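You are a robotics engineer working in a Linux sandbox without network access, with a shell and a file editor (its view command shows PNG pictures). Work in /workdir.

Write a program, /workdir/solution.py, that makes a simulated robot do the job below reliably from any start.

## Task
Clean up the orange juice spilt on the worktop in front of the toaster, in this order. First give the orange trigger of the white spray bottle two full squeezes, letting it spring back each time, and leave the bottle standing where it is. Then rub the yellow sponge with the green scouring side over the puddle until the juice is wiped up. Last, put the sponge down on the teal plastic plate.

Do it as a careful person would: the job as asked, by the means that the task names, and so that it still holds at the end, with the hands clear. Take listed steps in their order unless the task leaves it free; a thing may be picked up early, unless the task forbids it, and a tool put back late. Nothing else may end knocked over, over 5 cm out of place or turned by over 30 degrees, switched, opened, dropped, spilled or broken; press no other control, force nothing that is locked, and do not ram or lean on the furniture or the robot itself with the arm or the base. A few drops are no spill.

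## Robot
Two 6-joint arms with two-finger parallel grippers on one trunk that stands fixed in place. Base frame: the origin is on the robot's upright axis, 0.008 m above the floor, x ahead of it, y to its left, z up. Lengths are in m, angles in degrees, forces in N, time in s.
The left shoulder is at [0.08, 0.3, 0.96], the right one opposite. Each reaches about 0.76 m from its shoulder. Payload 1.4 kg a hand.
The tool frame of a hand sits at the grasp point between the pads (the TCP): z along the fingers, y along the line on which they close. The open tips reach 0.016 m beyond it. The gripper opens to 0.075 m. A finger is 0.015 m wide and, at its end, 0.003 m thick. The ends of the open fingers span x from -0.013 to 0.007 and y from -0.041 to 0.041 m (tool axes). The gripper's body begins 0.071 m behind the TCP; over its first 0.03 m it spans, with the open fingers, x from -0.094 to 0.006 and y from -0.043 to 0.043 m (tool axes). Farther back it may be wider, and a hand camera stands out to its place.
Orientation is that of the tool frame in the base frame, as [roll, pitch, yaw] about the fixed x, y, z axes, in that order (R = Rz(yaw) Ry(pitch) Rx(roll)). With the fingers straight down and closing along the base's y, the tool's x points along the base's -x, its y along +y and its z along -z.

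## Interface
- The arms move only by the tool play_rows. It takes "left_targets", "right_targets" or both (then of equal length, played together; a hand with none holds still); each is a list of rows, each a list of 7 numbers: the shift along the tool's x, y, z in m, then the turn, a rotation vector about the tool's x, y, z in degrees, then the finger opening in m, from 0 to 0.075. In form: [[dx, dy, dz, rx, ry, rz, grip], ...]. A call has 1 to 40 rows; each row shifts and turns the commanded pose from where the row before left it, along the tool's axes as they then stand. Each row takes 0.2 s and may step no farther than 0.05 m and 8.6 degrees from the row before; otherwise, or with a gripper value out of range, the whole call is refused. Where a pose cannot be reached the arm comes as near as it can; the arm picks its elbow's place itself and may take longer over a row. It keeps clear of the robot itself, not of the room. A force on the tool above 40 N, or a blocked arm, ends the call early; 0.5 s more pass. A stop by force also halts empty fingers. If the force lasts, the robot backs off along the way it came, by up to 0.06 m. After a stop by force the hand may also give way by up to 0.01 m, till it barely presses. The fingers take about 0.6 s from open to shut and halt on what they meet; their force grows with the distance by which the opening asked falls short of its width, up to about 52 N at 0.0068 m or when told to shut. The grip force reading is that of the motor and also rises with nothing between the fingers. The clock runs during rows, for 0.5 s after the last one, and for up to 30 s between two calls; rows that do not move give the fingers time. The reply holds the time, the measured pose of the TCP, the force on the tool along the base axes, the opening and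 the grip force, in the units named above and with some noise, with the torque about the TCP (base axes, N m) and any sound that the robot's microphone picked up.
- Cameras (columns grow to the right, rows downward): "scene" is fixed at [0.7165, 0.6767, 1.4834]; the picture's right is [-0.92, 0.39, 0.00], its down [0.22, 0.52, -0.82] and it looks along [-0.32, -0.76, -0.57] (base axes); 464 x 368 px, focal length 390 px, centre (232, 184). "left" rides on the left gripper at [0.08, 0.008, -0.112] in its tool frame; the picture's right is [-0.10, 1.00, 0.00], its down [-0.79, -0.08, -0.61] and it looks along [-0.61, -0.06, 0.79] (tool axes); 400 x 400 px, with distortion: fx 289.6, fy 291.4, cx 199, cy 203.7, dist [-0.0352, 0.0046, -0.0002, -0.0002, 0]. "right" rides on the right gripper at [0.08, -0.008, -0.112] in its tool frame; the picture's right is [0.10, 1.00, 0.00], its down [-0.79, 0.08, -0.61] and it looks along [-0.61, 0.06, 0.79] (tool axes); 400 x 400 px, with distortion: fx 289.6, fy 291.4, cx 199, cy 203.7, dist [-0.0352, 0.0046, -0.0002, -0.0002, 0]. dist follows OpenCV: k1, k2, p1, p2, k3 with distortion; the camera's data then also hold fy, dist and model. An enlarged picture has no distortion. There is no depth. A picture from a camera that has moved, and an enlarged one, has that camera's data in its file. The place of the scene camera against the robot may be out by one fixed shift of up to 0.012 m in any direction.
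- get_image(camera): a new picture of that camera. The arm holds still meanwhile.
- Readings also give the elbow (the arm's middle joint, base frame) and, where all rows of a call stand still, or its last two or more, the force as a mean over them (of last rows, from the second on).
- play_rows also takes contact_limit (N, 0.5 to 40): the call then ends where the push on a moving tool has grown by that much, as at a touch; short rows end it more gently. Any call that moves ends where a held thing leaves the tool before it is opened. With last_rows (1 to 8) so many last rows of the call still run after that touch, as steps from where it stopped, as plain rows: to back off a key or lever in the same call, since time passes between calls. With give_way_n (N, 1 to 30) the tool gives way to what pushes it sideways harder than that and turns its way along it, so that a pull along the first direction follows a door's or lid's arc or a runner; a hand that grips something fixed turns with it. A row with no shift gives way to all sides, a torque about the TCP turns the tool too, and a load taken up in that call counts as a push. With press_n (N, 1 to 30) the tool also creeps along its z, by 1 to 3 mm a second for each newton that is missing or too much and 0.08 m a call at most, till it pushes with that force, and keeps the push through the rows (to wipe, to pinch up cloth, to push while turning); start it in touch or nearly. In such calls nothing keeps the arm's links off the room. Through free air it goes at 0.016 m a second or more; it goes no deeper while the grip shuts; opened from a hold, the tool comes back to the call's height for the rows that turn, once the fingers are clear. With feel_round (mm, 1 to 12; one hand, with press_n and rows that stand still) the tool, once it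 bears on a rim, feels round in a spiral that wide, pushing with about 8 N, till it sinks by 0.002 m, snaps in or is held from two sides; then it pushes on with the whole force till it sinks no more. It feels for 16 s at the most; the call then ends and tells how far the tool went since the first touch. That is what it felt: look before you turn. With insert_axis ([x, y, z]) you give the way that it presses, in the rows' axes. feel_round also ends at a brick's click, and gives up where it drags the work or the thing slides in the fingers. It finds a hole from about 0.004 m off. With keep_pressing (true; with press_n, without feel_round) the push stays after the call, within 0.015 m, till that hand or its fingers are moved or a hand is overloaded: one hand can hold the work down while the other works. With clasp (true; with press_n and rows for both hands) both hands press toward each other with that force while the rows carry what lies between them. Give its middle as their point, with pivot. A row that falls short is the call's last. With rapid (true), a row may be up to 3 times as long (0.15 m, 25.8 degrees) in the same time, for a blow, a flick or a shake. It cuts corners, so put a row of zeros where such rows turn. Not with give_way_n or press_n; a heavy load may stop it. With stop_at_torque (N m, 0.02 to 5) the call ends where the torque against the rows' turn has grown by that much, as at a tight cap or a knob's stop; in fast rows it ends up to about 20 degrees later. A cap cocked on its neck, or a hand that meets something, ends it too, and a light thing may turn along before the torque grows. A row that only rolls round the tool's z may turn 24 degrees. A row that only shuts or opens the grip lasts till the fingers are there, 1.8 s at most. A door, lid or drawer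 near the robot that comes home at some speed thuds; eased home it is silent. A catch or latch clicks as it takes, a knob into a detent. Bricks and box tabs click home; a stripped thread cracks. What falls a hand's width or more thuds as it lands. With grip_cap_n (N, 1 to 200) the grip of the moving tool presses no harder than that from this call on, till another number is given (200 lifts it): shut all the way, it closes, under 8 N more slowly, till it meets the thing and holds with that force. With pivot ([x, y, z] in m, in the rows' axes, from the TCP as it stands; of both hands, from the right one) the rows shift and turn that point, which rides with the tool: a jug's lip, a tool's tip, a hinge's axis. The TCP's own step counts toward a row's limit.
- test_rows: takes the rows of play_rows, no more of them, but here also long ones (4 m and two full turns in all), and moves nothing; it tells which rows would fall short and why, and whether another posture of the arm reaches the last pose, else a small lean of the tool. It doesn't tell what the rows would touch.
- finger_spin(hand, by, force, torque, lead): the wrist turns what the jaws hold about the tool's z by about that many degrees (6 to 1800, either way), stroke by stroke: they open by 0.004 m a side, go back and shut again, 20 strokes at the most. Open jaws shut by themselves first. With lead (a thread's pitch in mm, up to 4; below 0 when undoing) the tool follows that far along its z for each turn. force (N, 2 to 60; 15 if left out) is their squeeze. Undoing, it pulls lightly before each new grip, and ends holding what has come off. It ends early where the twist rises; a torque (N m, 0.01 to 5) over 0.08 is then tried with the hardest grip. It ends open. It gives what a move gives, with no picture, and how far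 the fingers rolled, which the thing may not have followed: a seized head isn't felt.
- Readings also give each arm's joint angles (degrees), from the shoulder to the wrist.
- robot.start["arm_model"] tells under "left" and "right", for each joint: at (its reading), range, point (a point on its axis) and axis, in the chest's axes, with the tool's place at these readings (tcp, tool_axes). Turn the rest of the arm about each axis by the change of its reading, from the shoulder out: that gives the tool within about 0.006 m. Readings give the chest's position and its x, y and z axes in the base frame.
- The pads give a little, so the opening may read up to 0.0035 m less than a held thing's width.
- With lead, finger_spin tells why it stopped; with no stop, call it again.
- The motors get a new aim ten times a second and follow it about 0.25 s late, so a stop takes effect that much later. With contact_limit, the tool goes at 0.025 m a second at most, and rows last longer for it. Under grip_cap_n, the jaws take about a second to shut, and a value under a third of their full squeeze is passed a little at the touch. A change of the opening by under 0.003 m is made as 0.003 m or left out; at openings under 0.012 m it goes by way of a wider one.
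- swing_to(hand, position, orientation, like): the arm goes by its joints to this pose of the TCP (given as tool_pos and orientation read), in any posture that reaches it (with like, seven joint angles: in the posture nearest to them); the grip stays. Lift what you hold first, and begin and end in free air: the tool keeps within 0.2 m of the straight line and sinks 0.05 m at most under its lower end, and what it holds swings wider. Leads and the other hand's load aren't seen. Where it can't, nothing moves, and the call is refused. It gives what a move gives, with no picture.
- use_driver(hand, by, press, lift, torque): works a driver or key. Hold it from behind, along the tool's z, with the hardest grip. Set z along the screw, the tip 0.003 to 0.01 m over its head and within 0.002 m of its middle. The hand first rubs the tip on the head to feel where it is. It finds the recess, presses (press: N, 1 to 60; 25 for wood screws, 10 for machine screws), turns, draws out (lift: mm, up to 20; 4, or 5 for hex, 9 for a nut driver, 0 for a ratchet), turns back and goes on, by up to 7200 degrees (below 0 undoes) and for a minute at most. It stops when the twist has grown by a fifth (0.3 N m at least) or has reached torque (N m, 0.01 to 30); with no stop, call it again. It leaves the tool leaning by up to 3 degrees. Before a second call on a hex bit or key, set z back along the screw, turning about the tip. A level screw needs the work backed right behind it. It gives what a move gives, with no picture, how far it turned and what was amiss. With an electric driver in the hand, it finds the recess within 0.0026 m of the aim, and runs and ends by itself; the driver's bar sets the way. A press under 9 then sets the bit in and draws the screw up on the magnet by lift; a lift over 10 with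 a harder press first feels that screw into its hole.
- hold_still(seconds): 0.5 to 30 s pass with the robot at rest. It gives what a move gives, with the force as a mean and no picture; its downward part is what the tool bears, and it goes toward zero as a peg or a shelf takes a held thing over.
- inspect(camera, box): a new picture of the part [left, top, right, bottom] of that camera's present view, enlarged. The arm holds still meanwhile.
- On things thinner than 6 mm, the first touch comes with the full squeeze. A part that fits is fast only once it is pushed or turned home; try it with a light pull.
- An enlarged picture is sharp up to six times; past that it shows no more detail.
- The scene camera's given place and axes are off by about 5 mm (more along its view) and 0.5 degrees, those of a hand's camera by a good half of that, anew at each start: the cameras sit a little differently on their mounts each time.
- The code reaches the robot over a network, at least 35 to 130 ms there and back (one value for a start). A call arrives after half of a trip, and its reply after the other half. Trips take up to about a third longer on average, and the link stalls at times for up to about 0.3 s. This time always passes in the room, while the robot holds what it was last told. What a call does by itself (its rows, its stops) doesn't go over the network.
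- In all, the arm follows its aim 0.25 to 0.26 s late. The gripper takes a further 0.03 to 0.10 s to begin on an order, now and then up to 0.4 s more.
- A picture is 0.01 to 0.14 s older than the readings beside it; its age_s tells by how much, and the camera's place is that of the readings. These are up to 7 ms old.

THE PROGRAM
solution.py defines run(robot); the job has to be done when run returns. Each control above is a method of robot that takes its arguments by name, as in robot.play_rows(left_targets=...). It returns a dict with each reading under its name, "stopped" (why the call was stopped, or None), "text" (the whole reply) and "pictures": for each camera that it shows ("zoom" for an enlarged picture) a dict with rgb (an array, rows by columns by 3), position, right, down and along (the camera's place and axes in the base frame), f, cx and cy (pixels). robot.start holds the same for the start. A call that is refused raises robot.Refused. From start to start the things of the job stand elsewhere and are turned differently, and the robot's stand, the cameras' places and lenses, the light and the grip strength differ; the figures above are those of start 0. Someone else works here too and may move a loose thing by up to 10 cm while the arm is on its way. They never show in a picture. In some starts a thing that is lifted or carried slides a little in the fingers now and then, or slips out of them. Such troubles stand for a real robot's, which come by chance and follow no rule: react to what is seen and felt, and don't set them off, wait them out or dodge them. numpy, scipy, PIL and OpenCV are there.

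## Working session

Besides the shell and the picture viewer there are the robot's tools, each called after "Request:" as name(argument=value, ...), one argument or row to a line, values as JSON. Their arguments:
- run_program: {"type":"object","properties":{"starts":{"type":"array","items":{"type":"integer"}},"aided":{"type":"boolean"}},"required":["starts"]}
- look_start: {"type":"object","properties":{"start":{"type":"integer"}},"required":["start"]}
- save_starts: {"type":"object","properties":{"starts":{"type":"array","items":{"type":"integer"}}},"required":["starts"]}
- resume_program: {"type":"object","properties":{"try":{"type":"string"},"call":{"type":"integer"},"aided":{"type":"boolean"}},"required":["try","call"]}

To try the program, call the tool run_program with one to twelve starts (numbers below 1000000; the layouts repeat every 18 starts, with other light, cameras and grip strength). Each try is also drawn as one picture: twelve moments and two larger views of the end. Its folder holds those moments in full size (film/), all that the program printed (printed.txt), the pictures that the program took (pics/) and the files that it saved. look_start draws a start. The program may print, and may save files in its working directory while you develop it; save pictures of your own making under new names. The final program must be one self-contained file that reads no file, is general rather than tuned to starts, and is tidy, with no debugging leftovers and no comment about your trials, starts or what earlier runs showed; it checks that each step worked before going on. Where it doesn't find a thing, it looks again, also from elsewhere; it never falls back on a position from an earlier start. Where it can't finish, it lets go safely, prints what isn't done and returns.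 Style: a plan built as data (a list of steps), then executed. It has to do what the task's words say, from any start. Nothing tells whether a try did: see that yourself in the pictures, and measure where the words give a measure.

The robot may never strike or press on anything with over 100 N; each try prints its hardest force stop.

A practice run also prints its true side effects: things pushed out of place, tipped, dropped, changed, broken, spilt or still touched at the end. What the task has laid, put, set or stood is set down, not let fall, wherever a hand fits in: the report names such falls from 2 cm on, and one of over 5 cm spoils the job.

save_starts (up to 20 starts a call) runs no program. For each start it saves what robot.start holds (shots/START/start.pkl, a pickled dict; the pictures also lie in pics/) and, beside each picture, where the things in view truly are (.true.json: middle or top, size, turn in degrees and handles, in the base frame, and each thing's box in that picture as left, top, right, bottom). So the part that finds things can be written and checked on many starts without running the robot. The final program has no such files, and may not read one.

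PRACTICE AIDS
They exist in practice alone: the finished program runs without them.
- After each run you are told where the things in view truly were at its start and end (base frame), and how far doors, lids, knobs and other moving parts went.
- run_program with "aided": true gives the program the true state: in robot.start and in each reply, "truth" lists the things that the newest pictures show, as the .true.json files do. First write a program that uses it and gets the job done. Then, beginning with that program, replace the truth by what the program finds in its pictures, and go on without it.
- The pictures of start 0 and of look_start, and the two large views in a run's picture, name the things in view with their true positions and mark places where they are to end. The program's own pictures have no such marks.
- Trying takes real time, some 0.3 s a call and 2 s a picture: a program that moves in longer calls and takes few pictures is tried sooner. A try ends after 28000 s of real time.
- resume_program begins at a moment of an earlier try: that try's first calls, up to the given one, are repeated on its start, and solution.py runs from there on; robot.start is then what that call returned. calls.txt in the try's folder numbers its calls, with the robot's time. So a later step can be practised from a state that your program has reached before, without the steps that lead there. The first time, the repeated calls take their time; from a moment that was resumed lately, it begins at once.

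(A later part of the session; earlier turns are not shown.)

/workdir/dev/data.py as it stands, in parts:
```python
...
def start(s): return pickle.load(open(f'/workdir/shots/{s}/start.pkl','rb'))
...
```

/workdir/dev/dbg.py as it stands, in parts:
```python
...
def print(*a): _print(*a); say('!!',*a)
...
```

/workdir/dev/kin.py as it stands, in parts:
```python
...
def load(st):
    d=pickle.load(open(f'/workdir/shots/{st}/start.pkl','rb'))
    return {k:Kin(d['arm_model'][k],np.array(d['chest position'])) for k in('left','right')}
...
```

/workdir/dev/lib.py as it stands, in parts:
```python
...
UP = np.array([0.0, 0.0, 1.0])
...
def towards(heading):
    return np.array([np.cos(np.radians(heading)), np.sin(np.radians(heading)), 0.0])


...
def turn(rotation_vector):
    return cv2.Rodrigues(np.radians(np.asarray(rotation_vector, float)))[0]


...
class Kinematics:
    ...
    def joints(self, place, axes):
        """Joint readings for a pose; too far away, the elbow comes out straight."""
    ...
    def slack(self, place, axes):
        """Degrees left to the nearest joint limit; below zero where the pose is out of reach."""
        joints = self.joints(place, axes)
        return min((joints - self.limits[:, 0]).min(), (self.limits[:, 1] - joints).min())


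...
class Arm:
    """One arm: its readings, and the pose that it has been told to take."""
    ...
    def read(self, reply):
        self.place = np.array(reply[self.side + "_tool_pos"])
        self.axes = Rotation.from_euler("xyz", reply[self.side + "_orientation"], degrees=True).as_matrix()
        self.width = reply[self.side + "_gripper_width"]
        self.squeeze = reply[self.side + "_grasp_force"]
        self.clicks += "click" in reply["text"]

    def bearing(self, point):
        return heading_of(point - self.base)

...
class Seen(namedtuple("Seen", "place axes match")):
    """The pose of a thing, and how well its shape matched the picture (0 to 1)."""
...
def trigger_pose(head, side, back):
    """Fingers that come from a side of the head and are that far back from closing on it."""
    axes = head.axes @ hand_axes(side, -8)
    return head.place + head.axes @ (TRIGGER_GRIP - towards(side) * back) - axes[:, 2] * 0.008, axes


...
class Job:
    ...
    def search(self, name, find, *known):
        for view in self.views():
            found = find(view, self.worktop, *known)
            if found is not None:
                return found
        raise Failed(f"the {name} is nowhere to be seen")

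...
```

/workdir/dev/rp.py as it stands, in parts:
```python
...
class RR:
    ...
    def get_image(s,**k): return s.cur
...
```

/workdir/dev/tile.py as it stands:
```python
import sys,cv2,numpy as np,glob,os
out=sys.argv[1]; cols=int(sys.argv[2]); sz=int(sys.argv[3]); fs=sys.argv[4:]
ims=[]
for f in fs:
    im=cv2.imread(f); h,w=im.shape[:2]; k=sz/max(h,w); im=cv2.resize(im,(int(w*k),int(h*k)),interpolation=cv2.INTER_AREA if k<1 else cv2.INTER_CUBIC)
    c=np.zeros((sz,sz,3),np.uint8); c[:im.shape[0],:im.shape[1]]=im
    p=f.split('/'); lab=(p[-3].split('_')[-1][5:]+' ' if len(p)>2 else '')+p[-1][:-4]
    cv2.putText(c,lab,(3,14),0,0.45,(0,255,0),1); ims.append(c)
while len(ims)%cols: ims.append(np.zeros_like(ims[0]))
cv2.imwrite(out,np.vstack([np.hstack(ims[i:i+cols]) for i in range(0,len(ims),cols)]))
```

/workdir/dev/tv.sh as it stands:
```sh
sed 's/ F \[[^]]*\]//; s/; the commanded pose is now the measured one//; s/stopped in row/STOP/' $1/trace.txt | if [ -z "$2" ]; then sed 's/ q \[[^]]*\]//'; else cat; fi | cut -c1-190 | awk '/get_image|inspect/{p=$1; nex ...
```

```bash
cd /workdir && sh dev/tv.sh runs/023_start205 q | cut -c1-175 | head -95
```

```text
== raise the hands out of the way
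#1 t=1.6 l n=5 [0.284, 0.3006, 0.9561] w 0.075 0.0 q [0, 0, 0, 110, 71, 90, 0]   
#2 t=4.7 l n=12 [0.2363, 0.4767, 1.0942] w 0.075 0.1 q [-45, -30, 0, 108, 58, 90, 0]   
#3 t=6.3 r n=5 [0.3769, -0.2976, 0.9553] w 0.075 0.0 q [0, 20, 0, 86, 74, 90, 0]   
#4 t=9.6 r n=13 [0.3086, -0.2991, 1.1006] w 0.075 0.0 q [0, -30, 0, 107, 58, 90, 0]   
== find the plate, the spray bottle and the juice
#6   > fit plate S [0.5467 0.2562 0.9171] yaw -0.0 up [-0.  0.  1.] m 0.99  0.0s | [0.563, 0.252, 0.931] 67.0 0
#8   > fit plate S [0.5467 0.2562 0.917 ] yaw -0.0 up [-0.  0.  1.] m 0.99  0.1s | [0.563, 0.252, 0.931] 67.0 0
#10   > fit spray bottle S [ 0.5887 -0.2305  1.1231] yaw 55.3 up [ 0. -0.  1.] m 0.94  1.3s | [0.61, -0.233, 1.055] -125.0 0
== bring a hand to the spray head
#13   > fit spray bottle S [ 0.5888 -0.231   1.1228] yaw 55.3 up [ 0. -0.  1.] m 0.94  1.1s | [0.61, -0.233, 1.055] -125.0 0
#14 t=18.6 l n=24 [0.5051, -0.154, 1.1066] w 0.075 0.1 q [50, 30, 0, 89, -37, 105, -2]   
#15   > fit spray bottle H [ 0.6263 -0.2349  1.1283] yaw 58.0 up [-0.06 -0.05  1.  ] m 0.9 pad [  2.4 138.2 -16.9] 0.1s | [0.61, -0.233, 1.055] -125.0 0
#16 t=21.8 l n=9 [0.6012, -0.1976, 1.1192] w 0.075 0.0 q [46, 58, 0, 42, -20, 103, -6]   
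#17 t=22.8 l n=1 [0.5993, -0.1989, 1.1131] w 0.075 0.1 q [46, 58, 0, 43, -20, 103, -6]   
#18   > fit spray bottle H [ 0.6219 -0.2367  1.1298] yaw 57.3 up [-0.05 -0.05  1.  ] m 0.92 pad [ 18.5  31.8 -16.1] 0.1s | [0.61, -0.233, 1.055] -125.0 0
== put the fingers round the trigger
#19 t=25.3 l n=6 [0.6121, -0.2172, 1.082] w 0.075 0.0 q [46, 71, 0, 20, -7, 101, -6]   
#20 t=26.3 l n=2 [0.6127, -0.218, 1.0784] w 0.075 0.1 q [46, 72, 0, 19, -7, 101, -5]   
#21 t=27.3 l n=2 [0.6124, -0.216, 1.0797] w 0.075 0.4 q [46, 71, 0, 21, -7, 101, -5]   
#22 t=28.5 l n=3 [0.6127, -0.2152, 1.0779] w 0.075 0.2 q [46, 72, 0, 18, -5, 102, -6]   
#23 t=29.3 l n=1 [0.6144, -0.2166, 1.0777] w 0.075 0.5 q [46, 72, 0, 19, -7, 102, -6]   
#24   > fit spray bottle H [ 0.6159 -0.2348  1.1322] yaw 56.5 up [-0.04 -0.06  1.  ] m 0.91 pad [ 10.4   3.6 -54.5] 0.2s | [0.611, -0.233, 1.055] -124.0 1
#25 t=30.9 l n=1 [0.612, -0.2131, 1.0796] w 0.075 0.3 q [46, 71, 0, 18, -3, 102, -6]   
#26 t=31.9 l n=2 [0.6151, -0.2084, 1.0814] w 0.075 0.5 q [45, 70, 0, 19, -3, 101, -6]   
#27 t=32.9 l n=2 [0.6155, -0.2108, 1.0803] w 0.075 0.2 q [45, 71, 0, 18, -4, 101, -6]   
#28 t=33.6 l n=1 [0.6128, -0.2122, 1.0799] w 0.075 0.1 q [46, 72, 0, 17, -3, 101, -6]   
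#29 t=34.4 l n=1 [0.6127, -0.2133, 1.0795] w 0.075 0.4 q [46, 71, 0, 18, -4, 101, -6]   
#30   > fit spray bottle H [ 0.6135 -0.2296  1.1325] yaw 55.2 up [-0.03 -0.03  1.  ] m 0.87 pad [ 10.9   2.2 -53. ] 0.3s | [0.611, -0.23, 1.055] -124.0 1
#31 t=36.2 l n=2 [0.618, -0.2066, 1.0799] w 0.075 0.7 q [45, 72, 0, 16, -1, 100, -4]   
#32 t=37.2 l n=2 [0.6173, -0.2081, 1.0812] w 0.075 0.1 q [45, 72, 0, 16, -2, 100, -4]   
#33 t=38.6 l n=4 [0.6161, -0.2081, 1.0845] w 0.075 0.1 q [45, 70, 0, 19, -4, 100, -4]   
#34 t=39.6 l n=2 [0.6157, -0.2112, 1.0827] w 0.075 0.1 q [45, 71, 0, 18, -4, 100, -4]   
#35 t=40.4 l n=1 [0.6148, -0.2101, 1.0841] w 0.075 0.1 q [45, 71, 0, 17, -2, 100, -4]   
#36   > fit spray bottle H [ 0.6154 -0.2269  1.1344] yaw 55.5 up [-0.03 -0.02  1.  ] m 0.88 pad [ 11.6   2.7 -50.2] 0.3s | [0.612, -0.229, 1.056] -124.0 2
#37 t=42.1 l n=2 [0.6162, -0.2105, 1.0903] w 0.075 0.1 q [45, 70, 0, 21, -7, 100, -3]   
#38 t=43.6 l n=4 [0.6185, -0.2089, 1.0859] w 0.075 0.0 q [45, 72, 0, 16, -3, 100, -3]   
#39 t=45.0 l n=4 [0.617, -0.2071, 1.0925] w 0.075 0.1 q [45, 71, 0, 18, -4, 100, -4]   
#40 t=45.9 l n=2 [0.6176, -0.1994, 1.1202] w 0.075 0.0 q [44, 70, 0, 16, -3, 100, -4]   
#41 t=47.0 l n=2 [0.6193, -0.2078, 1.1] w 0.075 0.1 q [45, 71, 0, 17, -7, 100, -4]   
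#42   > fit spray bottle H [ 0.6125 -0.2343  1.1334] yaw 57.1 up [-0.05 -0.04  1.  ] m 0.93 pad [ 23.7   1.2 -33.7] 0.1s | [0.61, -0.233, 1.055] -124.0 0
!! put the fingers round the trigger: its check did not hold
#43 t=48.7 l n=2 [0.614, -0.2086, 1.0985] w 0.075 0.0 q [46, 70, 0, 20, -6, 103, -5]   
#44 t=49.9 l n=3 [0.6112, -0.2131, 1.0891] w 0.075 0.0 q [46, 70, 0, 21, -7, 102, -6]   
#45 t=51.6 l n=4 [0.608, -0.2208, 1.0684] w 0.075 0.1 q [46, 73, 0, 16, -3, 102, -5]   
#46 t=53.3 l n=5 [0.6068, -0.2189, 1.0708] w 0.075 0.0 q [46, 71, 0, 19, -3, 102, -6]   
#47 t=54.3 l n=2 [0.6132, -0.2104, 1.0803] w 0.075 0.0 q [46, 70, 0, 20, -4, 103, -6]   
#48   > fit spray bottle H [ 0.6211 -0.2261  1.137 ] yaw 54.1 up [-0.01 -0.02  1.  ] m 0.95 pad [  6.9   7.5 -56.4] 0.2s | [0.615, -0.227, 1.056] -126.0 3
#49 t=55.9 l n=1 [0.6185, -0.2086, 1.0801] w 0.075 0.1 q [44, 70, 0, 20, -4, 98, -3]   
#50 t=56.8 l n=1 [0.6184, -0.2073, 1.08] w 0.075 0.1 q [44, 70, 0, 19, -3, 97, -2]   
#51 t=57.6 l n=1 [0.6204, -0.2048, 1.0807] w 0.075 0.1 q [44, 71, 0, 19, -3, 97, -3]   
#52 t=58.6 l n=2 [0.6222, -0.2045, 1.0818] w 0.075 0.0 q [44, 71, 0, 19, -4, 98, -3]   
#53 t=59.5 l n=1 [0.6194, -0.2056, 1.0794] w 0.075 0.0 q [44, 70, 0, 21, -4, 98, -2]   
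#54   > fit spray bottle H [ 0.6246 -0.2184  1.1361] yaw 53.7 up [-0.02  0.    1.  ] m 0.93 pad [  6.6   4.5 -56.3] 0.2s | [0.617, -0.222, 1.058] -126.0 6
#55 t=61.6 l n=2 [0.6251, -0.202, 1.0803] w 0.075 0.1 q [43, 70, 0, 21, -5, 96, -2]   
#56 t=62.6 l n=2 [0.6272, -0.202, 1.0794] w 0.075 0.4 q [43, 70, 0, 22, -7, 96, -1]   
#57 t=63.8 l n=3 [0.6257, -0.203, 1.0783] w 0.075 0.5 q [43, 71, 0, 19, -4, 96, -1]   
#58 t=65.1 l n=3 [0.6255, -0.2015, 1.0798] w 0.075 0.0 q [43, 70, 0, 20, -4, 96, -2]   
#59 t=66.2 l n=2 [0.6264, -0.2018, 1.0787] w 0.075 0.3 q [43, 70, 0, 21, -5, 96, -2]   
#60   > fit spray bottle H [ 0.6347 -0.2133  1.1351] yaw 54.1 up [0.02 0.02 1.  ] m 0.93 pad [  6.1   5.3 -55.6] 0.2s | [0.623, -0.219, 1.059] -126.0 8
#61 t=68.0 l n=2 [0.6313, -0.1956, 1.0786] w 0.075 0.1 q [42, 71, 0, 19, -4, 96, 1]   
#62 t=69.1 l n=2 [0.6349, -0.1897, 1.0785] w 0.075 0.3 q [42, 72, 0, 15, 0, 96, 1]   
#63 t=70.3 l n=3 [0.6351, -0.1887, 1.0812] w 0.075 0.6 q [42, 70, 0, 20, -4, 97, 1]   
#64 t=71.6 l n=3 [0.6331, -0.1925, 1.0784] w 0.075 0.2 q [42, 70, 0, 22, -5, 96, 1]   
#65 t=72.6 l n=2 [0.624, -0.2044, 1.0708] w 0.075 0.0 q [43, 71, 0, 19, -3, 96, 1]   
#66   > fit spray bottle H [ 0.6299 -0.2181  1.1304] yaw 53.3 up [-0.  0.  1.] m 0.94 pad [  7.3   5.  -59.2] 0.3s | [0.62, -0.222, 1.058] -125.0 6
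!! put the fingers round the trigger: its check did not hold
#67 t=74.4 l n=2 [0.623, -0.2089, 1.0698] w 0.075 0.3 q [43, 73, 0, 17, -3, 94, 0]   
#68 t=75.8 l n=3 [0.656, -0.1624, 1.0789] w 0.075 0.1 q [40, 71, 0, 18, -2, 99, -2]   
#69 t=77.4 l n=5 [0.6439, -0.1758, 1.0739] w 0.075 0.1 q [41, 69, 0, 22, -4, 99, -3]   
#70 t=78.9 l n=4 [0.6126, -0.221, 1.0542] w 0.075 0.1 q [44, 73, 0, 18, -2, 92, -1]   
#71 t=80.5 l n=5 [0.6342, -0.1889, 1.0141] w 0.075 0.1 q [42, 72, 0, 24, 0, 96, 0]   
#72   > fit spray bottle None
!! put the fingers round the trigger: the spray head is not where it was seen
== bring a hand to the spray head
#73 t=83.4 l n=9 [0.547, -0.1637, 1.1043] w 0.075 0.0 q [48, 39, 0, 77, -35, 104, -6]   
#74 t=92.0 l n=40 [0.3012, 0.3614, 1.1059] w 0.075 0.0 q [-14, -30, 0, 106, 60, 90, 0]   
#75 t=94.4 l n=9 [0.2358, 0.4769, 1.1054] w 0.075 0.0 q [-45, -30, 0, 106, 59, 90, 0]   
#77   > fit spray bottle S [ 0.5669 -0.024   1.1331] yaw -4.7 up [0. 0. 1.] m 0.16  1.7s | [0.758, -0.325, 0.947] -138.0 91
#78   > fit spray bottle S [ 0.5597 -0.0299  1.1301] yaw 63.9 up [0. 0. 1.] m 0.2  1.9s | [0.758, -0.325, 0.947] -138.0 91
#79   > fit spray bottle S [0.4576 0.2065 1.1258] yaw 64.3 up [ 0. -0.  1.] m 0.38  1.4s | [0.758, -0.325, 0.947] -138.0 91
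#80   > fit spray bottle S [ 0.6493 -0.0984  1.1264] yaw 54.1 up [0. 0. 1.] m 0.26  1.4s | [0.758, -0.325, 0.947] -138.0 91
#81   > fit spray bottle None
#82 t=105.5 l n=17 [0.2962, 0.2154, 1.1082] w 0.075 0.1 q [20, -30, 0, 105, 59, 90, 0]   
#84   > fit spray bottle S [ 0.5674 -0.0255  1.1328] yaw -2.3 up [ 0. -0.  1.] m 0.15  1.6s | [0.758, -0.325, 0.947] -138.0 91
#85   > fit spray bottle S [ 0.5595 -0.0297  1.1304] yaw 64.0 up [0. 0. 1.] m 0.2  1.8s | [0.758, -0.325, 0.947] -138.0 91
#86   > fit spray bottle S [0.458  0.2056 1.1251] yaw 64.4 up [ 0. -0.  1.] m 0.37  1.3s | [0.758, -0.325, 0.947] -138.0 91
#87   > fit spray bottle S [ 0.65   -0.0987  1.1261] yaw 55.0 up [0. 0. 1.] m 0.27  1.6s | [0.758, -0.325, 0.947] -138.0 91
#88   > fit spray bottle None
#90   > fit spray bottle None
#91 t=115.0 r n=6 [0.2956, -0.2143, 1.1058] w 0.075 0.1 q [20, -30, 0, 106, 59, 90, 0]   
#93   > fit spray bottle S [ 0.5667 -0.0231  1.1333] yaw -4.1 up [0. 0. 1.] m 0.14  1.5s |   
#94   > fit spray bottle S [ 0.5632 -0.0397  1.1295] yaw 59.6 up [0. 0. 1.] m 0.2  2.3s |   
#95   > fit spray bottle S [0.4576 0.2062 1.1257] yaw 63.6 up [ 0. -0.  1.] m 0.38  1.4s |   
#96   > fit spray bottle S [ 0.6496 -0.098   1.1265] yaw 54.8 up [0. 0. 1.] m 0.26  1.8s |   
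```

```bash
cd /workdir && sh dev/tv.sh runs/023_start201 q | cut -c1-175 | sed -n '/== bring/,$p'; python3 dev/tile.py /tmp/t.png 4 360 runs/022_start201/pics/0{23,25,33,42,44,50}_left.png runs/022_start205/pics/0{24,31,38,45,52,59}_left.png
```

```text
== bring a hand to the spray head
#13   > fit spray bottle S [ 0.549  -0.2015  1.0987] yaw 54.2 up [0. 0. 1.] m 0.96  1.0s | [0.552, -0.187, 1.035] -125.0 0
#14 t=19.1 l n=40 [0.4082, -0.0733, 1.0979] w 0.075 0.2 q [50, 3, 0, 109, -11, 99, -1]   
#15 t=21.4 l n=9 [0.4681, -0.1233, 1.0847] w 0.075 0.0 q [50, 22, 0, 107, -46, 104, -2]   
#16   > fit spray bottle H [ 0.5354 -0.1877  1.1368] yaw 54.1 up [-0.04  0.07  1.  ] m 0.9 pad [ 14.8  87.7 -44.3] 0.3s | [0.552, -0.187, 1.035] -125.0 0
#17 t=23.8 l n=5 [0.5112, -0.1501, 1.1177] w 0.075 0.0 q [48, 31, 0, 90, -44, 102, -1]   
#18   > fit spray bottle H [ 0.5371 -0.186   1.1334] yaw 53.8 up [-0.04  0.06  1.  ] m 0.92 pad [ 14.2  35.1 -11.2] 0.1s | [0.552, -0.187, 1.035] -125.0 0
== put the fingers round the trigger
#19 t=25.6 l n=3 [0.5399, -0.1685, 1.1211] w 0.075 0.1 q [47, 38, 0, 78, -39, 101, 0]   
#20 t=26.4 l n=1 [0.5411, -0.17, 1.1173] w 0.075 0.1 q [47, 39, 0, 78, -38, 101, 0]   
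#21   > fit spray bottle H [ 0.5377 -0.1857  1.1317] yaw 53.6 up [-0.05  0.08  1.  ] m 0.87 pad [ 15.2  -0.1 -12.3] 0.3s | [0.552, -0.187, 1.035] -125.0 0
== give the trigger its first squeeze
#22 t=29.7 l n=4 [0.5362, -0.1767, 1.1142] w 0.043 34.2 q [48, 39, 0, 78, -38, 100, 1] {'grip_cap_n': 38}  ['heard: click']
#23 t=31.3 l n=4 [0.5411, -0.1713, 1.1143] w 0.075 0.1 q [47, 39, 0, 78, -38, 101, 0]   
== let the trigger spring back
#24 t=32.2 l n=1 [0.5407, -0.1698, 1.1208] w 0.075 0.1 q [47, 39, 0, 79, -41, 101, 0]   
#25 t=32.9 l n=1 [0.5414, -0.1702, 1.1157] w 0.075 0.0 q [47, 39, 0, 79, -41, 101, 0]   
#26   > fit spray bottle H [ 0.5382 -0.1827  1.132 ] yaw 53.5 up [-0.04  0.07  1.  ] m 0.89 pad [ 12.6  -1.9 -14.2] 0.2s | [0.553, -0.185, 1.035] -125.0 0
#27 t=34.5 l n=1 [0.5431, -0.1676, 1.1066] w 0.075 0.1 q [47, 39, 0, 79, -40, 100, 0]   
#28 t=35.4 l n=2 [0.542, -0.1667, 1.1129] w 0.075 0.1 q [47, 38, 0, 79, -40, 100, 0]   
#29 t=36.2 l n=1 [0.5417, -0.1664, 1.1208] w 0.075 0.1 q [47, 38, 0, 79, -40, 100, 0]   
#30 t=37.2 l n=2 [0.5418, -0.1665, 1.1182] w 0.075 0.1 q [47, 38, 0, 79, -40, 100, 0]   
#31   > fit spray bottle H [ 0.5371 -0.1832  1.1324] yaw 54.4 up [-0.04  0.07  1.  ] m 0.87 pad [ 16.7  -1.  -11.9] 0.2s | [0.553, -0.185, 1.035] -125.0 0
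== give the trigger its second squeeze
#32 t=40.6 l n=4 [0.5381, -0.1704, 1.1148] w 0.0435 34.3 q [47, 38, 0, 79, -39, 100, 2] {'grip_cap_n': 38}  ['heard: click']
#33 t=42.2 l n=4 [0.5412, -0.167, 1.1158] w 0.075 0.1 q [47, 38, 0, 79, -40, 101, 0]   
== let the trigger spring back
#34 t=42.9 l n=1 [0.5407, -0.1668, 1.1159] w 0.075 0.1 q [47, 38, 0, 79, -40, 102, -1]   
#35   > fit spray bottle H [ 0.5372 -0.1828  1.134 ] yaw 54.7 up [-0.04  0.07  1.  ] m 0.88 pad [ 15.7  -0.4 -16. ] 0.2s | [0.554, -0.182, 1.036] -123.0 0
== leave the bottle standing
#36 t=45.6 l n=7 [0.4599, -0.1157, 1.1083] w 0.075 0.0 q [50, 19, 0, 109, -50, 104, -1]   
#37 t=54.2 l n=40 [0.3091, 0.2976, 1.0841] w 0.075 0.1 q [1, -32, 0, 112, 55, 90, -1]   
#38 t=56.5 l n=9 [0.278, 0.4252, 1.0844] w 0.075 0.0 q [-30, -32, 0, 112, 55, 90, 0]   
#40   > fit spray bottle S [ 0.5505 -0.1963  1.0992] yaw 56.1 up [ 0. -0.  1.] m 0.94  1.0s | [0.554, -0.182, 1.036] -123.0 0
!! Done: sprayed twice, wiped up the juice and put the sponge on the plate.
```

View /tmp/t.png

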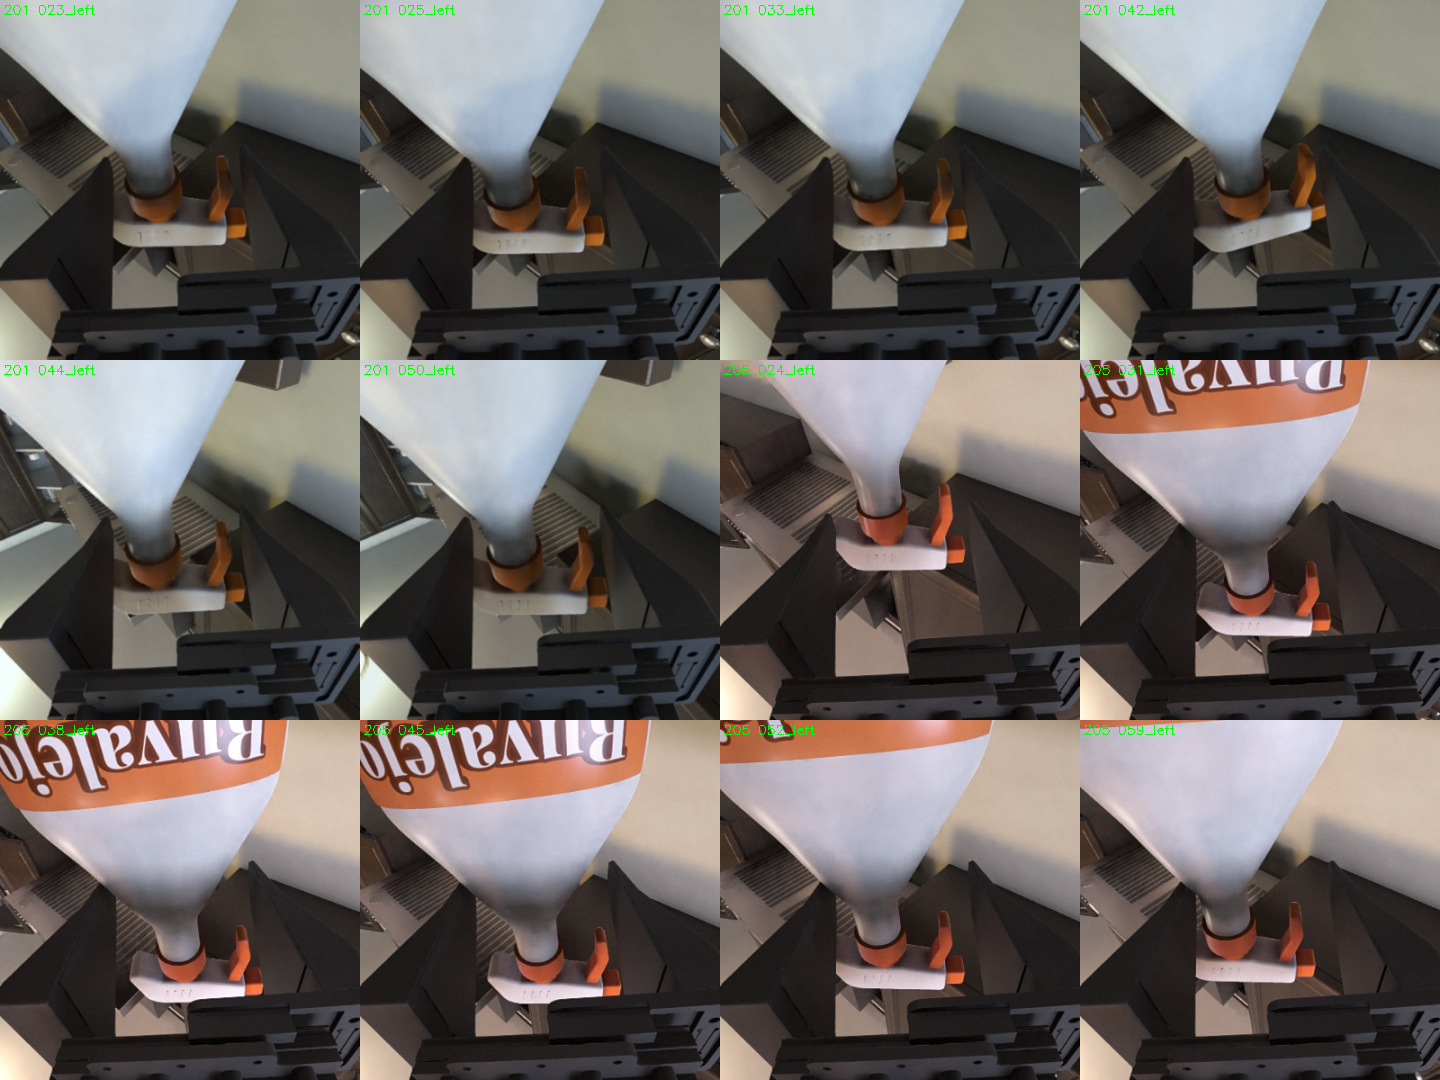

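```bash
cd /workdir && sed -n 14,48p runs/022_start201/calls.txt | tr '\n' ';'; cd dev; cat > q14.py <<'EOF'
from rp import *
import json
for s in range(18):
    fs=[f for s2 in range(s,80,18) for f in glob.glob(f'/workdir/shots/{s2}/pics/*.true.json')]
    if not fs: continue
    b=None
    for f in fs:
        t=json.load(open(f)); t=t if isinstance(t,list) else t.get('things',t)
        b=b or next((x for x in t if x['name']=='spray bottle'),None)
    d=pickle.load(open(fs[0].split('/pics')[0]+'/start.pkl','rb'))
    class R: start=d
    arms=[Arm(R,'left'),Arm(R,'right')]
    head=Seen(np.array(b['centre'])+UP*.077,turn(UP*(b['yaw']+180)),1)
    out=[]
    for a in arms:
        for side in(-90,90):
            sl=[a.kinematics.slack(*trigger_pose(head,side,k)) for k in(.1,.035,0)]
            if max(sl)<0: continue
            far=next(k for k in np.arange(0,.4,.005) if a.kinematics.slack(*trigger_pose(head._replace(place=head.place+towards(a.bearing(head.place))*k),side,0))<1)
            out.append(f"{a.side[0]}{side} {np.round(sl)} far {far:.3f} yaw {[round(a.kinematics.joints(*trigger_pose(head,side,k))[5]-90) for k in (.1,0)]}")
    print(s,head.place.round(2),round(head.heading),' | '.join(out))
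print(arms[0].kinematics.limits,arms[0].kinematics.zeros, d['arm_model']['left']['range'])
EOF
python3 q14.py
```

```text
14 18.8 s play_rows;15 21.2 s play_rows;16 21.2 s get_image;17 23.5 s play_rows;18 23.6 s get_image;19 25.3 s play_rows;20 25.4 s get_image;21 26.8 s play_rows;22 26.9 s get_image;23 30.1 s play_rows;24 31.7 s play_rows;25 32.7 s play_rows;26 33.5 s play_rows;27 34.2 s play_rows;28 35.0 s play_rows;29 35.1 s get_image;30 38.2 s play_rows;31 39.6 s play_rows;32 41.2 s play_rows;33 42.1 s play_rows;34 42.9 s play_rows;35 43.7 s play_rows;36 43.7 s get_image;37 45.5 s play_rows;38 45.6 s get_image;39 48.7 s play_rows;40 50.3 s play_rows;41 51.0 s play_rows;42 51.8 s play_rows;43 51.9 s get_image;44 54.4 s play_rows;45 63.0 s play_rows;46 65.4 s play_rows;47 65.5 s get_image;48 65.5 s inspect;0 [ 0.53 -0.31  1.11] 50 l-90 [52. 30. -6.] far 0.000 yaw [18, 15] | r-90 [15. 26. 30.] far 0.240 yaw [72, 58]
1 [ 0.53 -0.31  1.13] 48 l-90 [55. 28. -6.] far 0.000 yaw [15, 12] | r-90 [14. 23. 28.] far 0.230 yaw [74, 60]
2 [ 0.53 -0.29  1.11] 53 l-90 [49. 41. 17.] far 0.015 yaw [21, 17] | r-90 [15. 26. 31.] far 0.240 yaw [72, 57]
3 [ 0.55 -0.19  1.11] 55 l-90 [43. 49. 54.] far 0.075 yaw [14, 11] | r-90 [-1. 17. 22.] far 0.175 yaw [78, 66]
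4 [ 0.51 -0.29  1.13] 50 l-90 [51. 44. 24.] far 0.020 yaw [19, 15] | r-90 [ 5. 21. 26.] far 0.250 yaw [77, 62]
5 [ 0.52 -0.29  1.12] 45 l-90 [50. 42. 19.] far 0.015 yaw [9, 8] | r-90 [-9. 17. 22.] far 0.220 yaw [79, 66]
6 [ 0.54 -0.31  1.12] 49 l-90 [53. 29. -6.] far 0.000 yaw [15, 13] | r-90 [14. 24. 29.] far 0.225 yaw [73, 59]
7 [ 0.61 -0.23  1.13] 55 l-90 [55. 31. -6.] far 0.000 yaw [12, 10] | r-90 [19. 26. 30.] far 0.135 yaw [69, 58]Traceback (most recent call last):
  File "/workdir/dev/q14.py", line 13, in <module>
    head=Seen(np.array(b['centre'])+UP*.077,turn(UP*(b['yaw']+180)),1)
                       ~^^^^^^^^^^
TypeError: 'NoneType' object is not subscriptable
```

```bash
cd /workdir && for r in runs/018* runs/022*; do echo $r $(ls $r/pics | grep -v '^000' | grep -m1 -E 'left|right'); done | tr '\n' ';'; sed -i 's/    d=pickle.load/    if not b: continue\n    d=pickle.load/' dev/q14.py; (cd dev; python3 q14.py | tail -n +9); cat > solution.py <<'EOF'
def run(robot):
    print(robot.start["text"])
    robot.get_image(camera="left")
    robot.get_image(camera="right")
    r=robot.get_image(camera="scene")
    print([t for t in r["truth"] if "bottle" in t["name"]])
    b=[t for t in r["truth"] if t["name"]=="spray bottle"][0]
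    import numpy as np
    p=r["pictures"]["scene"]; d=np.array(b["centre"])+[0,0,.08]-p["position"]
    u,v=p["cx"]+p["f"]*(d@p["right"])/(d@p["along"]),p["cy"]+p["f"]*(d@p["down"])/(d@p["along"])
    robot.inspect(camera="scene",box=[int(u-46),int(v-37),int(u+46),int(v+37)])
EOF
```

```text
runs/018_start100 019_right.json;runs/018_start110 018_right.json;runs/018_start1101 018_left.json;runs/018_start111111 018_left.json;runs/018_start2102 018_left.json;runs/018_start3103 019_right.json;runs/018_start40104 018_right.json;runs/018_start50105 019_left.json;runs/018_start600106 018_left.json;runs/018_start700107 026_left.json;runs/018_start8108 020_left.json;runs/018_start9109 018_right.json;runs/022_start200 019_left.json;runs/022_start201 018_left.json;runs/022_start203 018_left.json;runs/022_start204 018_right.json;runs/022_start205 017_left.json;runs/022_start207 018_right.json;runs/022_start208 017_right.json;runs/022_start209 018_left.json;runs/022_start210 017_left.json;runs/022_start211 018_right.json;runs/022_start212 017_left.json;9 [ 0.59 -0.28  1.12] 49 l-90 [55. 18. -6.] far 0.000 yaw [9, 7] | r-90 [16. 24. 28.] far 0.165 yaw [72, 60]
10 [ 0.56 -0.32  1.11] 50 l-90 [50. -6. -6.] far 0.000 yaw [15, 13] | r-90 [20. 29. 33.] far 0.205 yaw [68, 55]
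11 [ 0.47 -0.29  1.13] 48 l-90 [49. 53. 37.] far 0.040 yaw [19, 16] | r-90 [-24.  16.  22.] far 0.280 yaw [81, 66]
12 [ 0.65 -0.16  1.13] 55 l-90 [51. 44. 22.] far 0.020 yaw [3, 2] | r-90 [14. 21. 24.] far 0.070 yaw [74, 64]
13 [ 0.54 -0.28  1.11] 54 l-90 [49. 41. 18.] far 0.015 yaw [20, 17] | r-90 [17. 26. 31.] far 0.225 yaw [71, 57]
14 [ 0.57 -0.18  1.13] 57 l-90 [47. 54. 50.] far 0.065 yaw [15, 12] | r-90 [12. 20. 24.] far 0.155 yaw [76, 64]
15 [ 0.52 -0.26  1.13] 54 l-90 [49. 53. 37.] far 0.040 yaw [21, 17] | r-90 [ 9. 22. 27.] far 0.230 yaw [76, 61]
16 [ 0.48 -0.33  1.12] 49 l-90 [51. 37.  9.] far 0.005 yaw [23, 19] | r-90 [ 6. 24. 30.] far 0.295 yaw [75, 58]
17 [ 0.51 -0.2   1.13] 45 l-90 [45. 50. 54.] far 0.090 yaw [3, 2] | r-90 [-62. -13.   8.] far 0.180 yaw [81, 77]
[[-148.      173.    ]
 [ -88.      118.    ]
 [-360.      360.    ]
 [  19.7738  175.    ]
 [ -88.       88.    ]
 [   2.      178.    ]
 [-118.      118.    ]] [  0.0112  -0.0038   0.      13.7738 -13.7759  90.0021   0.0071] [[-148.0, 173.0], [-88.0, 118.0], [0.0, 0.0], [2.0, 175.0], [-88.0, 88.0], [2.0, 178.0], [-118.0, 118.0]]
```

Request:
resume_program(
  try="022_start201",
  call=30,
  aided=true,
)

```text
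start 201: the program ran to its end; ended at 39 s after 4 calls; force stops 0; side effects: spray cleaner is still touched; sponge was laid on the spill, not wiped over it; picture: runs/024_start201/film.png
truly, at the start (base frame, m): second spray bottle trigger middle [0.573, -0.157, 1.126], turned to -0.0 degrees (shut 0.0, open 20.0); sponge middle [0.554, 0.184, 0.917]; plastic plate middle [0.545, 0.363, 0.912], turned -169.0 degrees; spray bottle middle [0.552, -0.187, 1.035], turned -125.0 degrees; egg cup middle [0.706, -0.246, 0.928], turned -85.0 degrees; pot cupboard left door middle [0.413, 0.246, 0.473], turned to 0.0 degrees (shut 0.0, open 105.0); left browning slider middle [0.716, 0.141, 0.945], slid to 0.027 (shut 0.0, open 0.054)
truly, at the end (base frame, m): second spray bottle trigger middle [0.592, -0.165, 1.126], turned to -0.0 degrees (shut 0.0, open 20.0); sponge middle [0.554, 0.184, 0.917]; plastic plate middle [0.545, 0.363, 0.912], turned -169.0 degrees; spray bottle middle [0.562, -0.185, 1.036], turned -143.0 degrees; egg cup middle [0.706, -0.246, 0.928], turned -85.0 degrees; right browning slider middle [0.727, 0.008, 0.945], slid to 0.027 (shut 0.0, open 0.054); right toaster lever middle [0.826, 0.016, 1.032], slid to -0.0 (shut 0.0, open 0.068); left browning slider middle [0.716, 0.141, 0.945], slid to 0.027 (shut 0.0, open 0.054); toaster middle [0.85, 0.086, 0.997], turned -85.0 degrees; left toaster lever middle [0.814, 0.15, 1.032], slid to -0.0 (shut 0.0, open 0.068)
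truly, parts that move: second spray bottle trigger turns from 0 (shut) to 20 (open) degrees: -0 at the start, -0 to 20 on the way, -0 at the end; pot cupboard left door turns from 0 (shut) to 105 (open) degrees: 0 at the start, 0 to 0 on the way, 0 at the end; left browning slider slides from 0 (shut) to 54 (open) mm: 27 at the start, 27 to 27 on the way, 27 at the end; right toaster lever slides from 0 (shut) to 68 (open) mm: -0 at the start, -0 to -0 on the way, -0 at the end; left toaster lever slides from 0 (shut) to 68 (open) mm: -0 at the start, -0 to -0 on the way, -0 at the end; right browning slider slides from 0 (shut) to 54 (open) mm: 27 at the start, 27 to 27 on the way, 27 at the end
time: 38.2
left_tool_pos: [0.5349, -0.1736, 1.1136]
left_orientation: [-13.5, 78.4, -51.2]
left_force: [0.1, -0.2, 0.5]
left_mean force: [-0.2, -0.01, 0.66]
left_torque: [0.08, 0.07, -0.06]
left_gripper_width: 0.0299
left_grasp_force: 1.2
left_joint angles: [47.3, 38.0, 0.0, 79.1, -38.5, 99.7, 0.8]
left_elbow: [0.1841, 0.1657, 1.1682]
right_tool_pos: [0.3065, -0.2993, 1.0954]
right_orientation: [-180.0, 43.8, -179.9]
right_force: [-0.9, 0.4, -0.4]
right_mean force: [0.29, 1.56, -1.23]
right_torque: [0.01, 0.0, 0.05]
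right_gripper_width: 0.075
right_grasp_force: 0.1
right_joint angles: [0.2, -30.5, 0.0, 107.9, 58.8, 90.1, 0.1]
right_elbow: [-0.054, -0.3001, 1.1879]
left joints allow a turn about the tool's z of: [110.0, -110.0]
chest position: [-0.0001, -0.0, 0.9601]
chest axes: [[1.0, 0.0, 0.0], [0.0, 1.0, 0.0], [0.0, 0.0, 1.0]]
heard: click
stopped in row 3 (left hand): the held thing left the tool; the commanded pose is now the measured one
[{'name': 'second spray bottle trigger', 'centre': [0.592, -0.165, 1.126], 'handles': [[0.598, -0.16, 1.121]], 'moves': 'turns', 'axis': [-0.6, 0.8, 0.02], 'pivot': [0.589, -0.167, 1.149], 'now': -0.0, 'shut_open': [0.0, 20.0]}, {'name': 'spray bottle', 'centre': [0.562, -0.185, 1.036], 'size': [0.111, 0.058, 0.27], 'yaw': -143.0, 'tilt': 1, 'foot_top_z': [0.9, 1.171]}]
```

```bash
cd /workdir && python3 dev/tile.py /tmp/t.png 3 480 $(ls runs/024_start201/pics/*.png | grep -v scene | tail -3); ls runs/024_start201/pics/*.png; cd dev; cat > q15.py <<'EOF'
import re,glob,sys,numpy as np
v=lambda s:np.array([float(x) for x in s.replace(',',' ').split()])
for run in sorted(sum((glob.glob(f'/workdir/runs/{p}*/trace.txt') for p in sys.argv[1:]),[])):
    T=open(run).read().split('\n'); out=[]; pend=None; last=None
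    for l in T:
        m=re.search(r'fit spray bottle H \[(.*?)\] yaw (\S+).*pad \[(.*?)\]',l)
        if m:
            cur=(v(m[1]),float(m[2]),v(m[3]))
            if pend: out.append(f'{pend} dyaw {cur[1]-last[1]:+.1f} d {np.linalg.norm((cur[0]-last[0])[:2])*1e3:.0f}'); pend=None
            last=cur
        m=re.match(r'#\d+ t=\S+ (.) n=\d+ \[(.*?)\] F \[(.*?)\] w (\S+) (\S+).*grip_cap',l)
        if m and last: pend=f"{m[1]} pad {last[2][0]:.0f},{last[2][1]:+.1f},{last[2][2]:.1f} w {float(m[4])*1e3:.1f} f {m[5]} {'c' if 'click' in l else '-'}{'S' if 'stopped' in l else ' '}"
    if out: print(run[14:-10].ljust(16),' | '.join(out))
EOF
python3 q15.py 01 023
```

```text
runs/024_start201/pics/037_left.png
runs/024_start201/pics/038_right.png
runs/024_start201/pics/039_scene.png
runs/024_start201/pics/040_zoom.png
014_start0       r pad 13,+0.5,-11.8 w 42.4 f 35.8 c  dyaw +1.9 d 4 | r pad 8,-2.4,-14.4 w 42.9 f 23.6 c  dyaw +3.6 d 3
014_start11      l pad 13,-1.8,-11.8 w 48.7 f 33.3 c  dyaw -1.4 d 2 | l pad 14,-0.8,-12.4 w 50.4 f 33.0 c  dyaw -1.0 d 2 | l pad 11,-3.0,-16.4 w 48.0 f 33.9 c  dyaw +1.0 d 3
014_start17      l pad 16,+1.5,-12.6 w 47.4 f 25.0 c  dyaw -28.5 d 4 | l pad 8,+3.3,-12.6 w 49.2 f 31.4 c  dyaw +0.2 d 2 | l pad 8,+1.9,-8.0 w 49.8 f 25.4 c  dyaw -10.9 d 66
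014_start2       r pad 16,+1.5,-12.0 w 47.8 f 34.1 c  dyaw -25.7 d 4 | r pad 11,+2.0,-8.7 w 49.7 f 34.1 c  dyaw -0.2 d 1 | r pad 17,+0.9,-13.1 w 42.4 f 24.9 c  dyaw +0.8 d 4 | r pad 16,+1.1,-14.0 w 46.7 f 33.3 c  dyaw +0.8 d 4
014_start26      l pad 15,-0.7,-13.9 w 47.3 f 36.4 c  dyaw -0.2 d 1 | l pad 13,-2.1,-15.0 w 47.6 f 36.6 c  dyaw +1.4 d 2
014_start9       r pad 15,+0.0,-12.2 w 45.5 f 6.2 c  dyaw +0.0 d 3 | r pad 12,-0.5,-11.6 w 47.5 f 33.1 c  dyaw +0.6 d 2 | r pad 11,-1.1,-12.6 w 43.5 f 25.9 c  dyaw +1.2 d 2
015_start11      l pad 14,-0.2,-13.8 w 44.9 f 33.1 c  dyaw -0.8 d 2 | l pad 14,+0.3,-12.4 w 47.0 f 33.3 c  dyaw -0.3 d 1
015_start12      l pad 12,-0.5,-13.5 w 43.2 f 33.4 c  dyaw -0.6 d 4 | l pad 13,+0.9,-14.6 w 48.3 f 31.8 c  dyaw -0.7 d 2
015_start17      l pad 14,-1.2,-14.3 w 43.2 f 31.3 c  dyaw -0.1 d 0 | l pad 14,+0.3,-12.0 w 48.3 f 32.6 c  dyaw +0.4 d 0
015_start2       r pad 15,-2.2,-14.4 w 45.1 f 34.2 c  dyaw -0.5 d 4 | r pad 13,-1.5,-14.8 w 47.0 f 34.2 c  dyaw -0.2 d 2
015_start26      l pad 13,+0.5,-14.4 w 48.2 f 36.4 c  dyaw -0.6 d 1 | l pad 13,-0.3,-14.4 w 47.0 f 34.8 c  dyaw -1.1 d 0
015_start3       l pad 12,-0.3,-11.6 w 49.1 f 35.0 c  dyaw +0.4 d 3 | l pad 12,-0.1,-14.1 w 46.4 f 32.9 c  dyaw -0.6 d 2
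017_start19      r pad 16,-0.5,-13.2 w 48.2 f 29.3 c  dyaw -1.1 d 4 | r pad 14,-1.6,-15.1 w 48.2 f 30.3 c  dyaw -0.2 d 2
017_start22      l pad 18,+1.6,-15.2 w 47.2 f 29.8 c  dyaw -0.9 d 1 | l pad 15,-0.7,-14.3 w 43.6 f 27.6 c  dyaw -1.6 d 2
017_start23      l pad 13,+1.4,-12.1 w 47.0 f 32.0 c  dyaw -2.0 d 2 | l pad 16,+1.0,-12.4 w 48.7 f 33.8 c  dyaw +0.3 d 2
017_start24      r pad 16,-2.6,-11.9 w 46.5 f 31.1 c  dyaw -1.3 d 4 | r pad 16,+0.7,-14.9 w 42.1 f 30.6 c  dyaw +0.4 d 5
017_start25      r pad 18,+2.2,-10.5 w 42.3 f 29.4 c  dyaw -1.0 d 8 | r pad 16,-0.7,-14.9 w 42.6 f 32.3 c  dyaw +1.1 d 3
017_start27      r pad 16,-0.2,-14.0 w 43.4 f 33.7 c  dyaw -0.4 d 3 | r pad 13,-1.2,-14.8 w 43.7 f 33.8 c  dyaw +1.0 d 2
017_start28      r pad 16,-0.1,-12.8 w 47.5 f 34.7 c  dyaw -0.7 d 4 | r pad 17,-1.2,-13.5 w 47.5 f 33.8 c  dyaw -0.9 d 1
017_start31      l pad 17,-0.1,-14.2 w 44.0 f 30.1 c  dyaw -2.7 d 3 | l pad 17,-2.9,-12.1 w 46.5 f 31.2 c  dyaw -1.0 d 3
017_start32      l pad 17,+0.2,-14.0 w 49.0 f 32.2 c  dyaw +0.5 d 4 | l pad 17,+1.7,-11.7 w 49.0 f 33.6 c  dyaw +0.6 d 2
017_start33      l pad 15,-0.8,-14.7 w 43.9 f 32.5 c  dyaw -1.0 d 3 | l pad 16,-0.3,-12.6 w 48.9 f 31.9 c  dyaw -0.6 d 0
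017_start34      r pad 17,+0.5,-13.6 w 46.6 f 32.8 c  dyaw -1.6 d 4 | r pad 13,-0.9,-13.2 w 46.6 f 33.4 c  dyaw -0.4 d 2
017_start36      r pad 15,+1.2,-11.4 w 43.3 f 31.4 c  dyaw -0.4 d 3 | r pad 14,-1.2,-13.4 w 47.3 f 31.0 c  dyaw -0.2 d 1
018_start100     r pad 15,-1.1,-11.5 w 48.8 f 33.5 c  dyaw -0.8 d 5 | r pad 17,+1.0,-14.7 w 44.5 f 32.7 c  dyaw -0.3 d 2
018_start110     r pad 17,-0.1,-13.9 w 46.2 f 31.5 c  dyaw -1.2 d 3 | r pad 16,+1.2,-13.3 w 42.5 f 33.9 c  dyaw +0.1 d 3
018_start1101    l pad 16,-2.1,-12.6 w 50.2 f 33.9 c  dyaw -0.7 d 2 | l pad 15,+2.6,-11.6 w 41.8 f 32.8 c  dyaw -3.8 d 3
018_start111111  l pad 14,-0.2,-12.0 w 48.3 f 33.2 c  dyaw -1.1 d 2 | l pad 14,-1.5,-14.9 w 46.8 f 34.0 c  dyaw -0.5 d 2
018_start2102    l pad 16,-0.2,-14.0 w 46.8 f 32.4 c  dyaw -0.6 d 2 | l pad 16,-1.0,-13.2 w 47.1 f 32.6 c  dyaw +0.0 d 4
018_start3103    r pad 15,-0.5,-11.8 w 47.6 f 31.5 c  dyaw -1.0 d 3 | r pad 14,-2.3,-13.9 w 46.8 f 30.6 c  dyaw -1.2 d 1
018_start40104   r pad 15,+1.7,-13.9 w 42.9 f 29.9 c  dyaw -0.1 d 2 | r pad 14,-0.8,-11.9 w 49.3 f 30.8 c  dyaw -0.4 d 5
018_start50105   l pad 17,-1.0,-12.1 w 50.0 f 33.5 c  dyaw +0.6 d 2 | l pad 13,-0.3,-13.1 w 49.0 f 30.2 c  dyaw -0.5 d 2
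018_start600106  l pad 17,+2.4,-15.2 w 42.9 f 30.2 c  dyaw -1.2 d 3 | l pad 15,+0.1,-13.0 w 48.9 f 27.9 c  dyaw +0.8 d 2
018_start700107  l pad 17,-0.1,-12.2 w 49.5 f 32.4 c  dyaw +0.1 d 3 | l pad 13,-2.0,-11.9 w 49.1 f 33.0 c  dyaw -0.6 d 2
018_start8108    l pad 13,+2.3,-13.7 w 42.8 f 32.4 c  dyaw +0.0 d 2 | l pad 14,-0.2,-11.7 w 49.8 f 31.7 c  dyaw -0.5 d 2
018_start9109    r pad 14,-2.7,-12.0 w 43.2 f 29.0 c  dyaw -2.9 d 7 | r pad 15,+1.2,-11.6 w 42.1 f 29.4 c  dyaw +1.2 d 3
023_start201     l pad 15,-0.1,-12.3 w 43.0 f 34.2 c  dyaw -0.1 d 3 | l pad 17,-1.0,-11.9 w 43.5 f 34.3 c  dyaw +0.3 d 0
```

View /tmp/t.png

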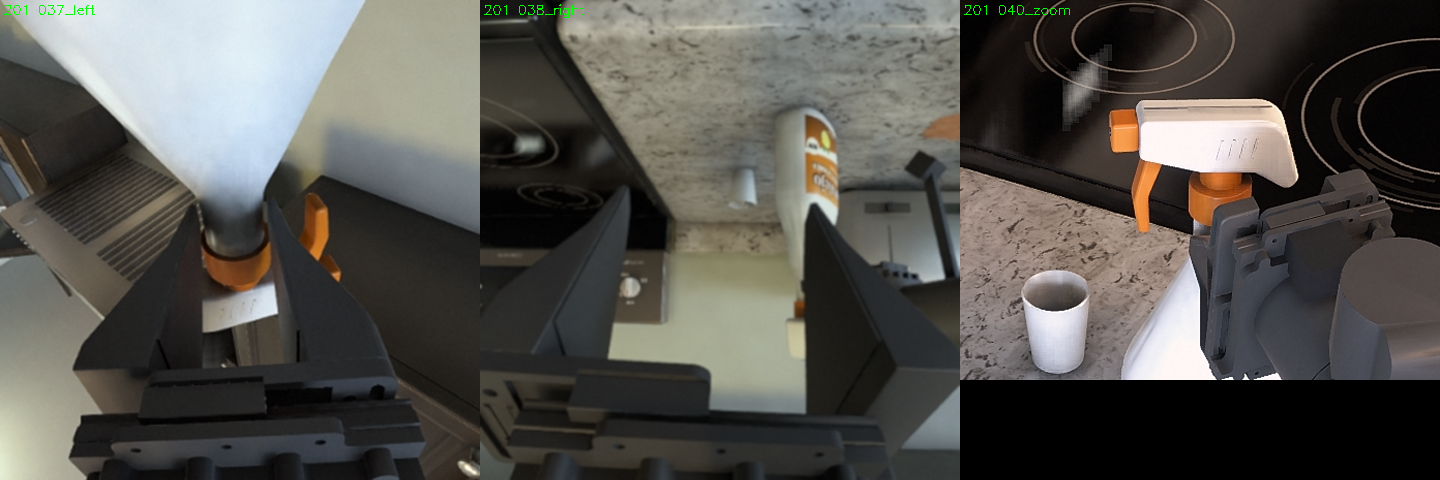

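```bash
cd /workdir && cat > solution.py <<'EOF'
def run(robot):
    def show(tag,r):
        t=robot.get_image(camera="left")["truth"]
        g=[x for x in t if "trigger" in x["name"]]; b=[x for x in t if x["name"]=="spray bottle"]
        print(tag,r["time"],r["left_tool_pos"],r["left_orientation"],r["left_gripper_width"],r["left_grasp_force"],"click" in r["text"],r["stopped"],g and g[0]["now"],b and (b[0]["centre"],b[0]["yaw"],b[0]["tilt"]))
    show("start",robot.start)
    for w in (62,59,56,53,50,47,44,41,38,75):
        show(w,robot.play_rows(left_targets=[[0]*6+[w/1000]],grip_cap_n=38))
EOF
```

```text
(no output)
```

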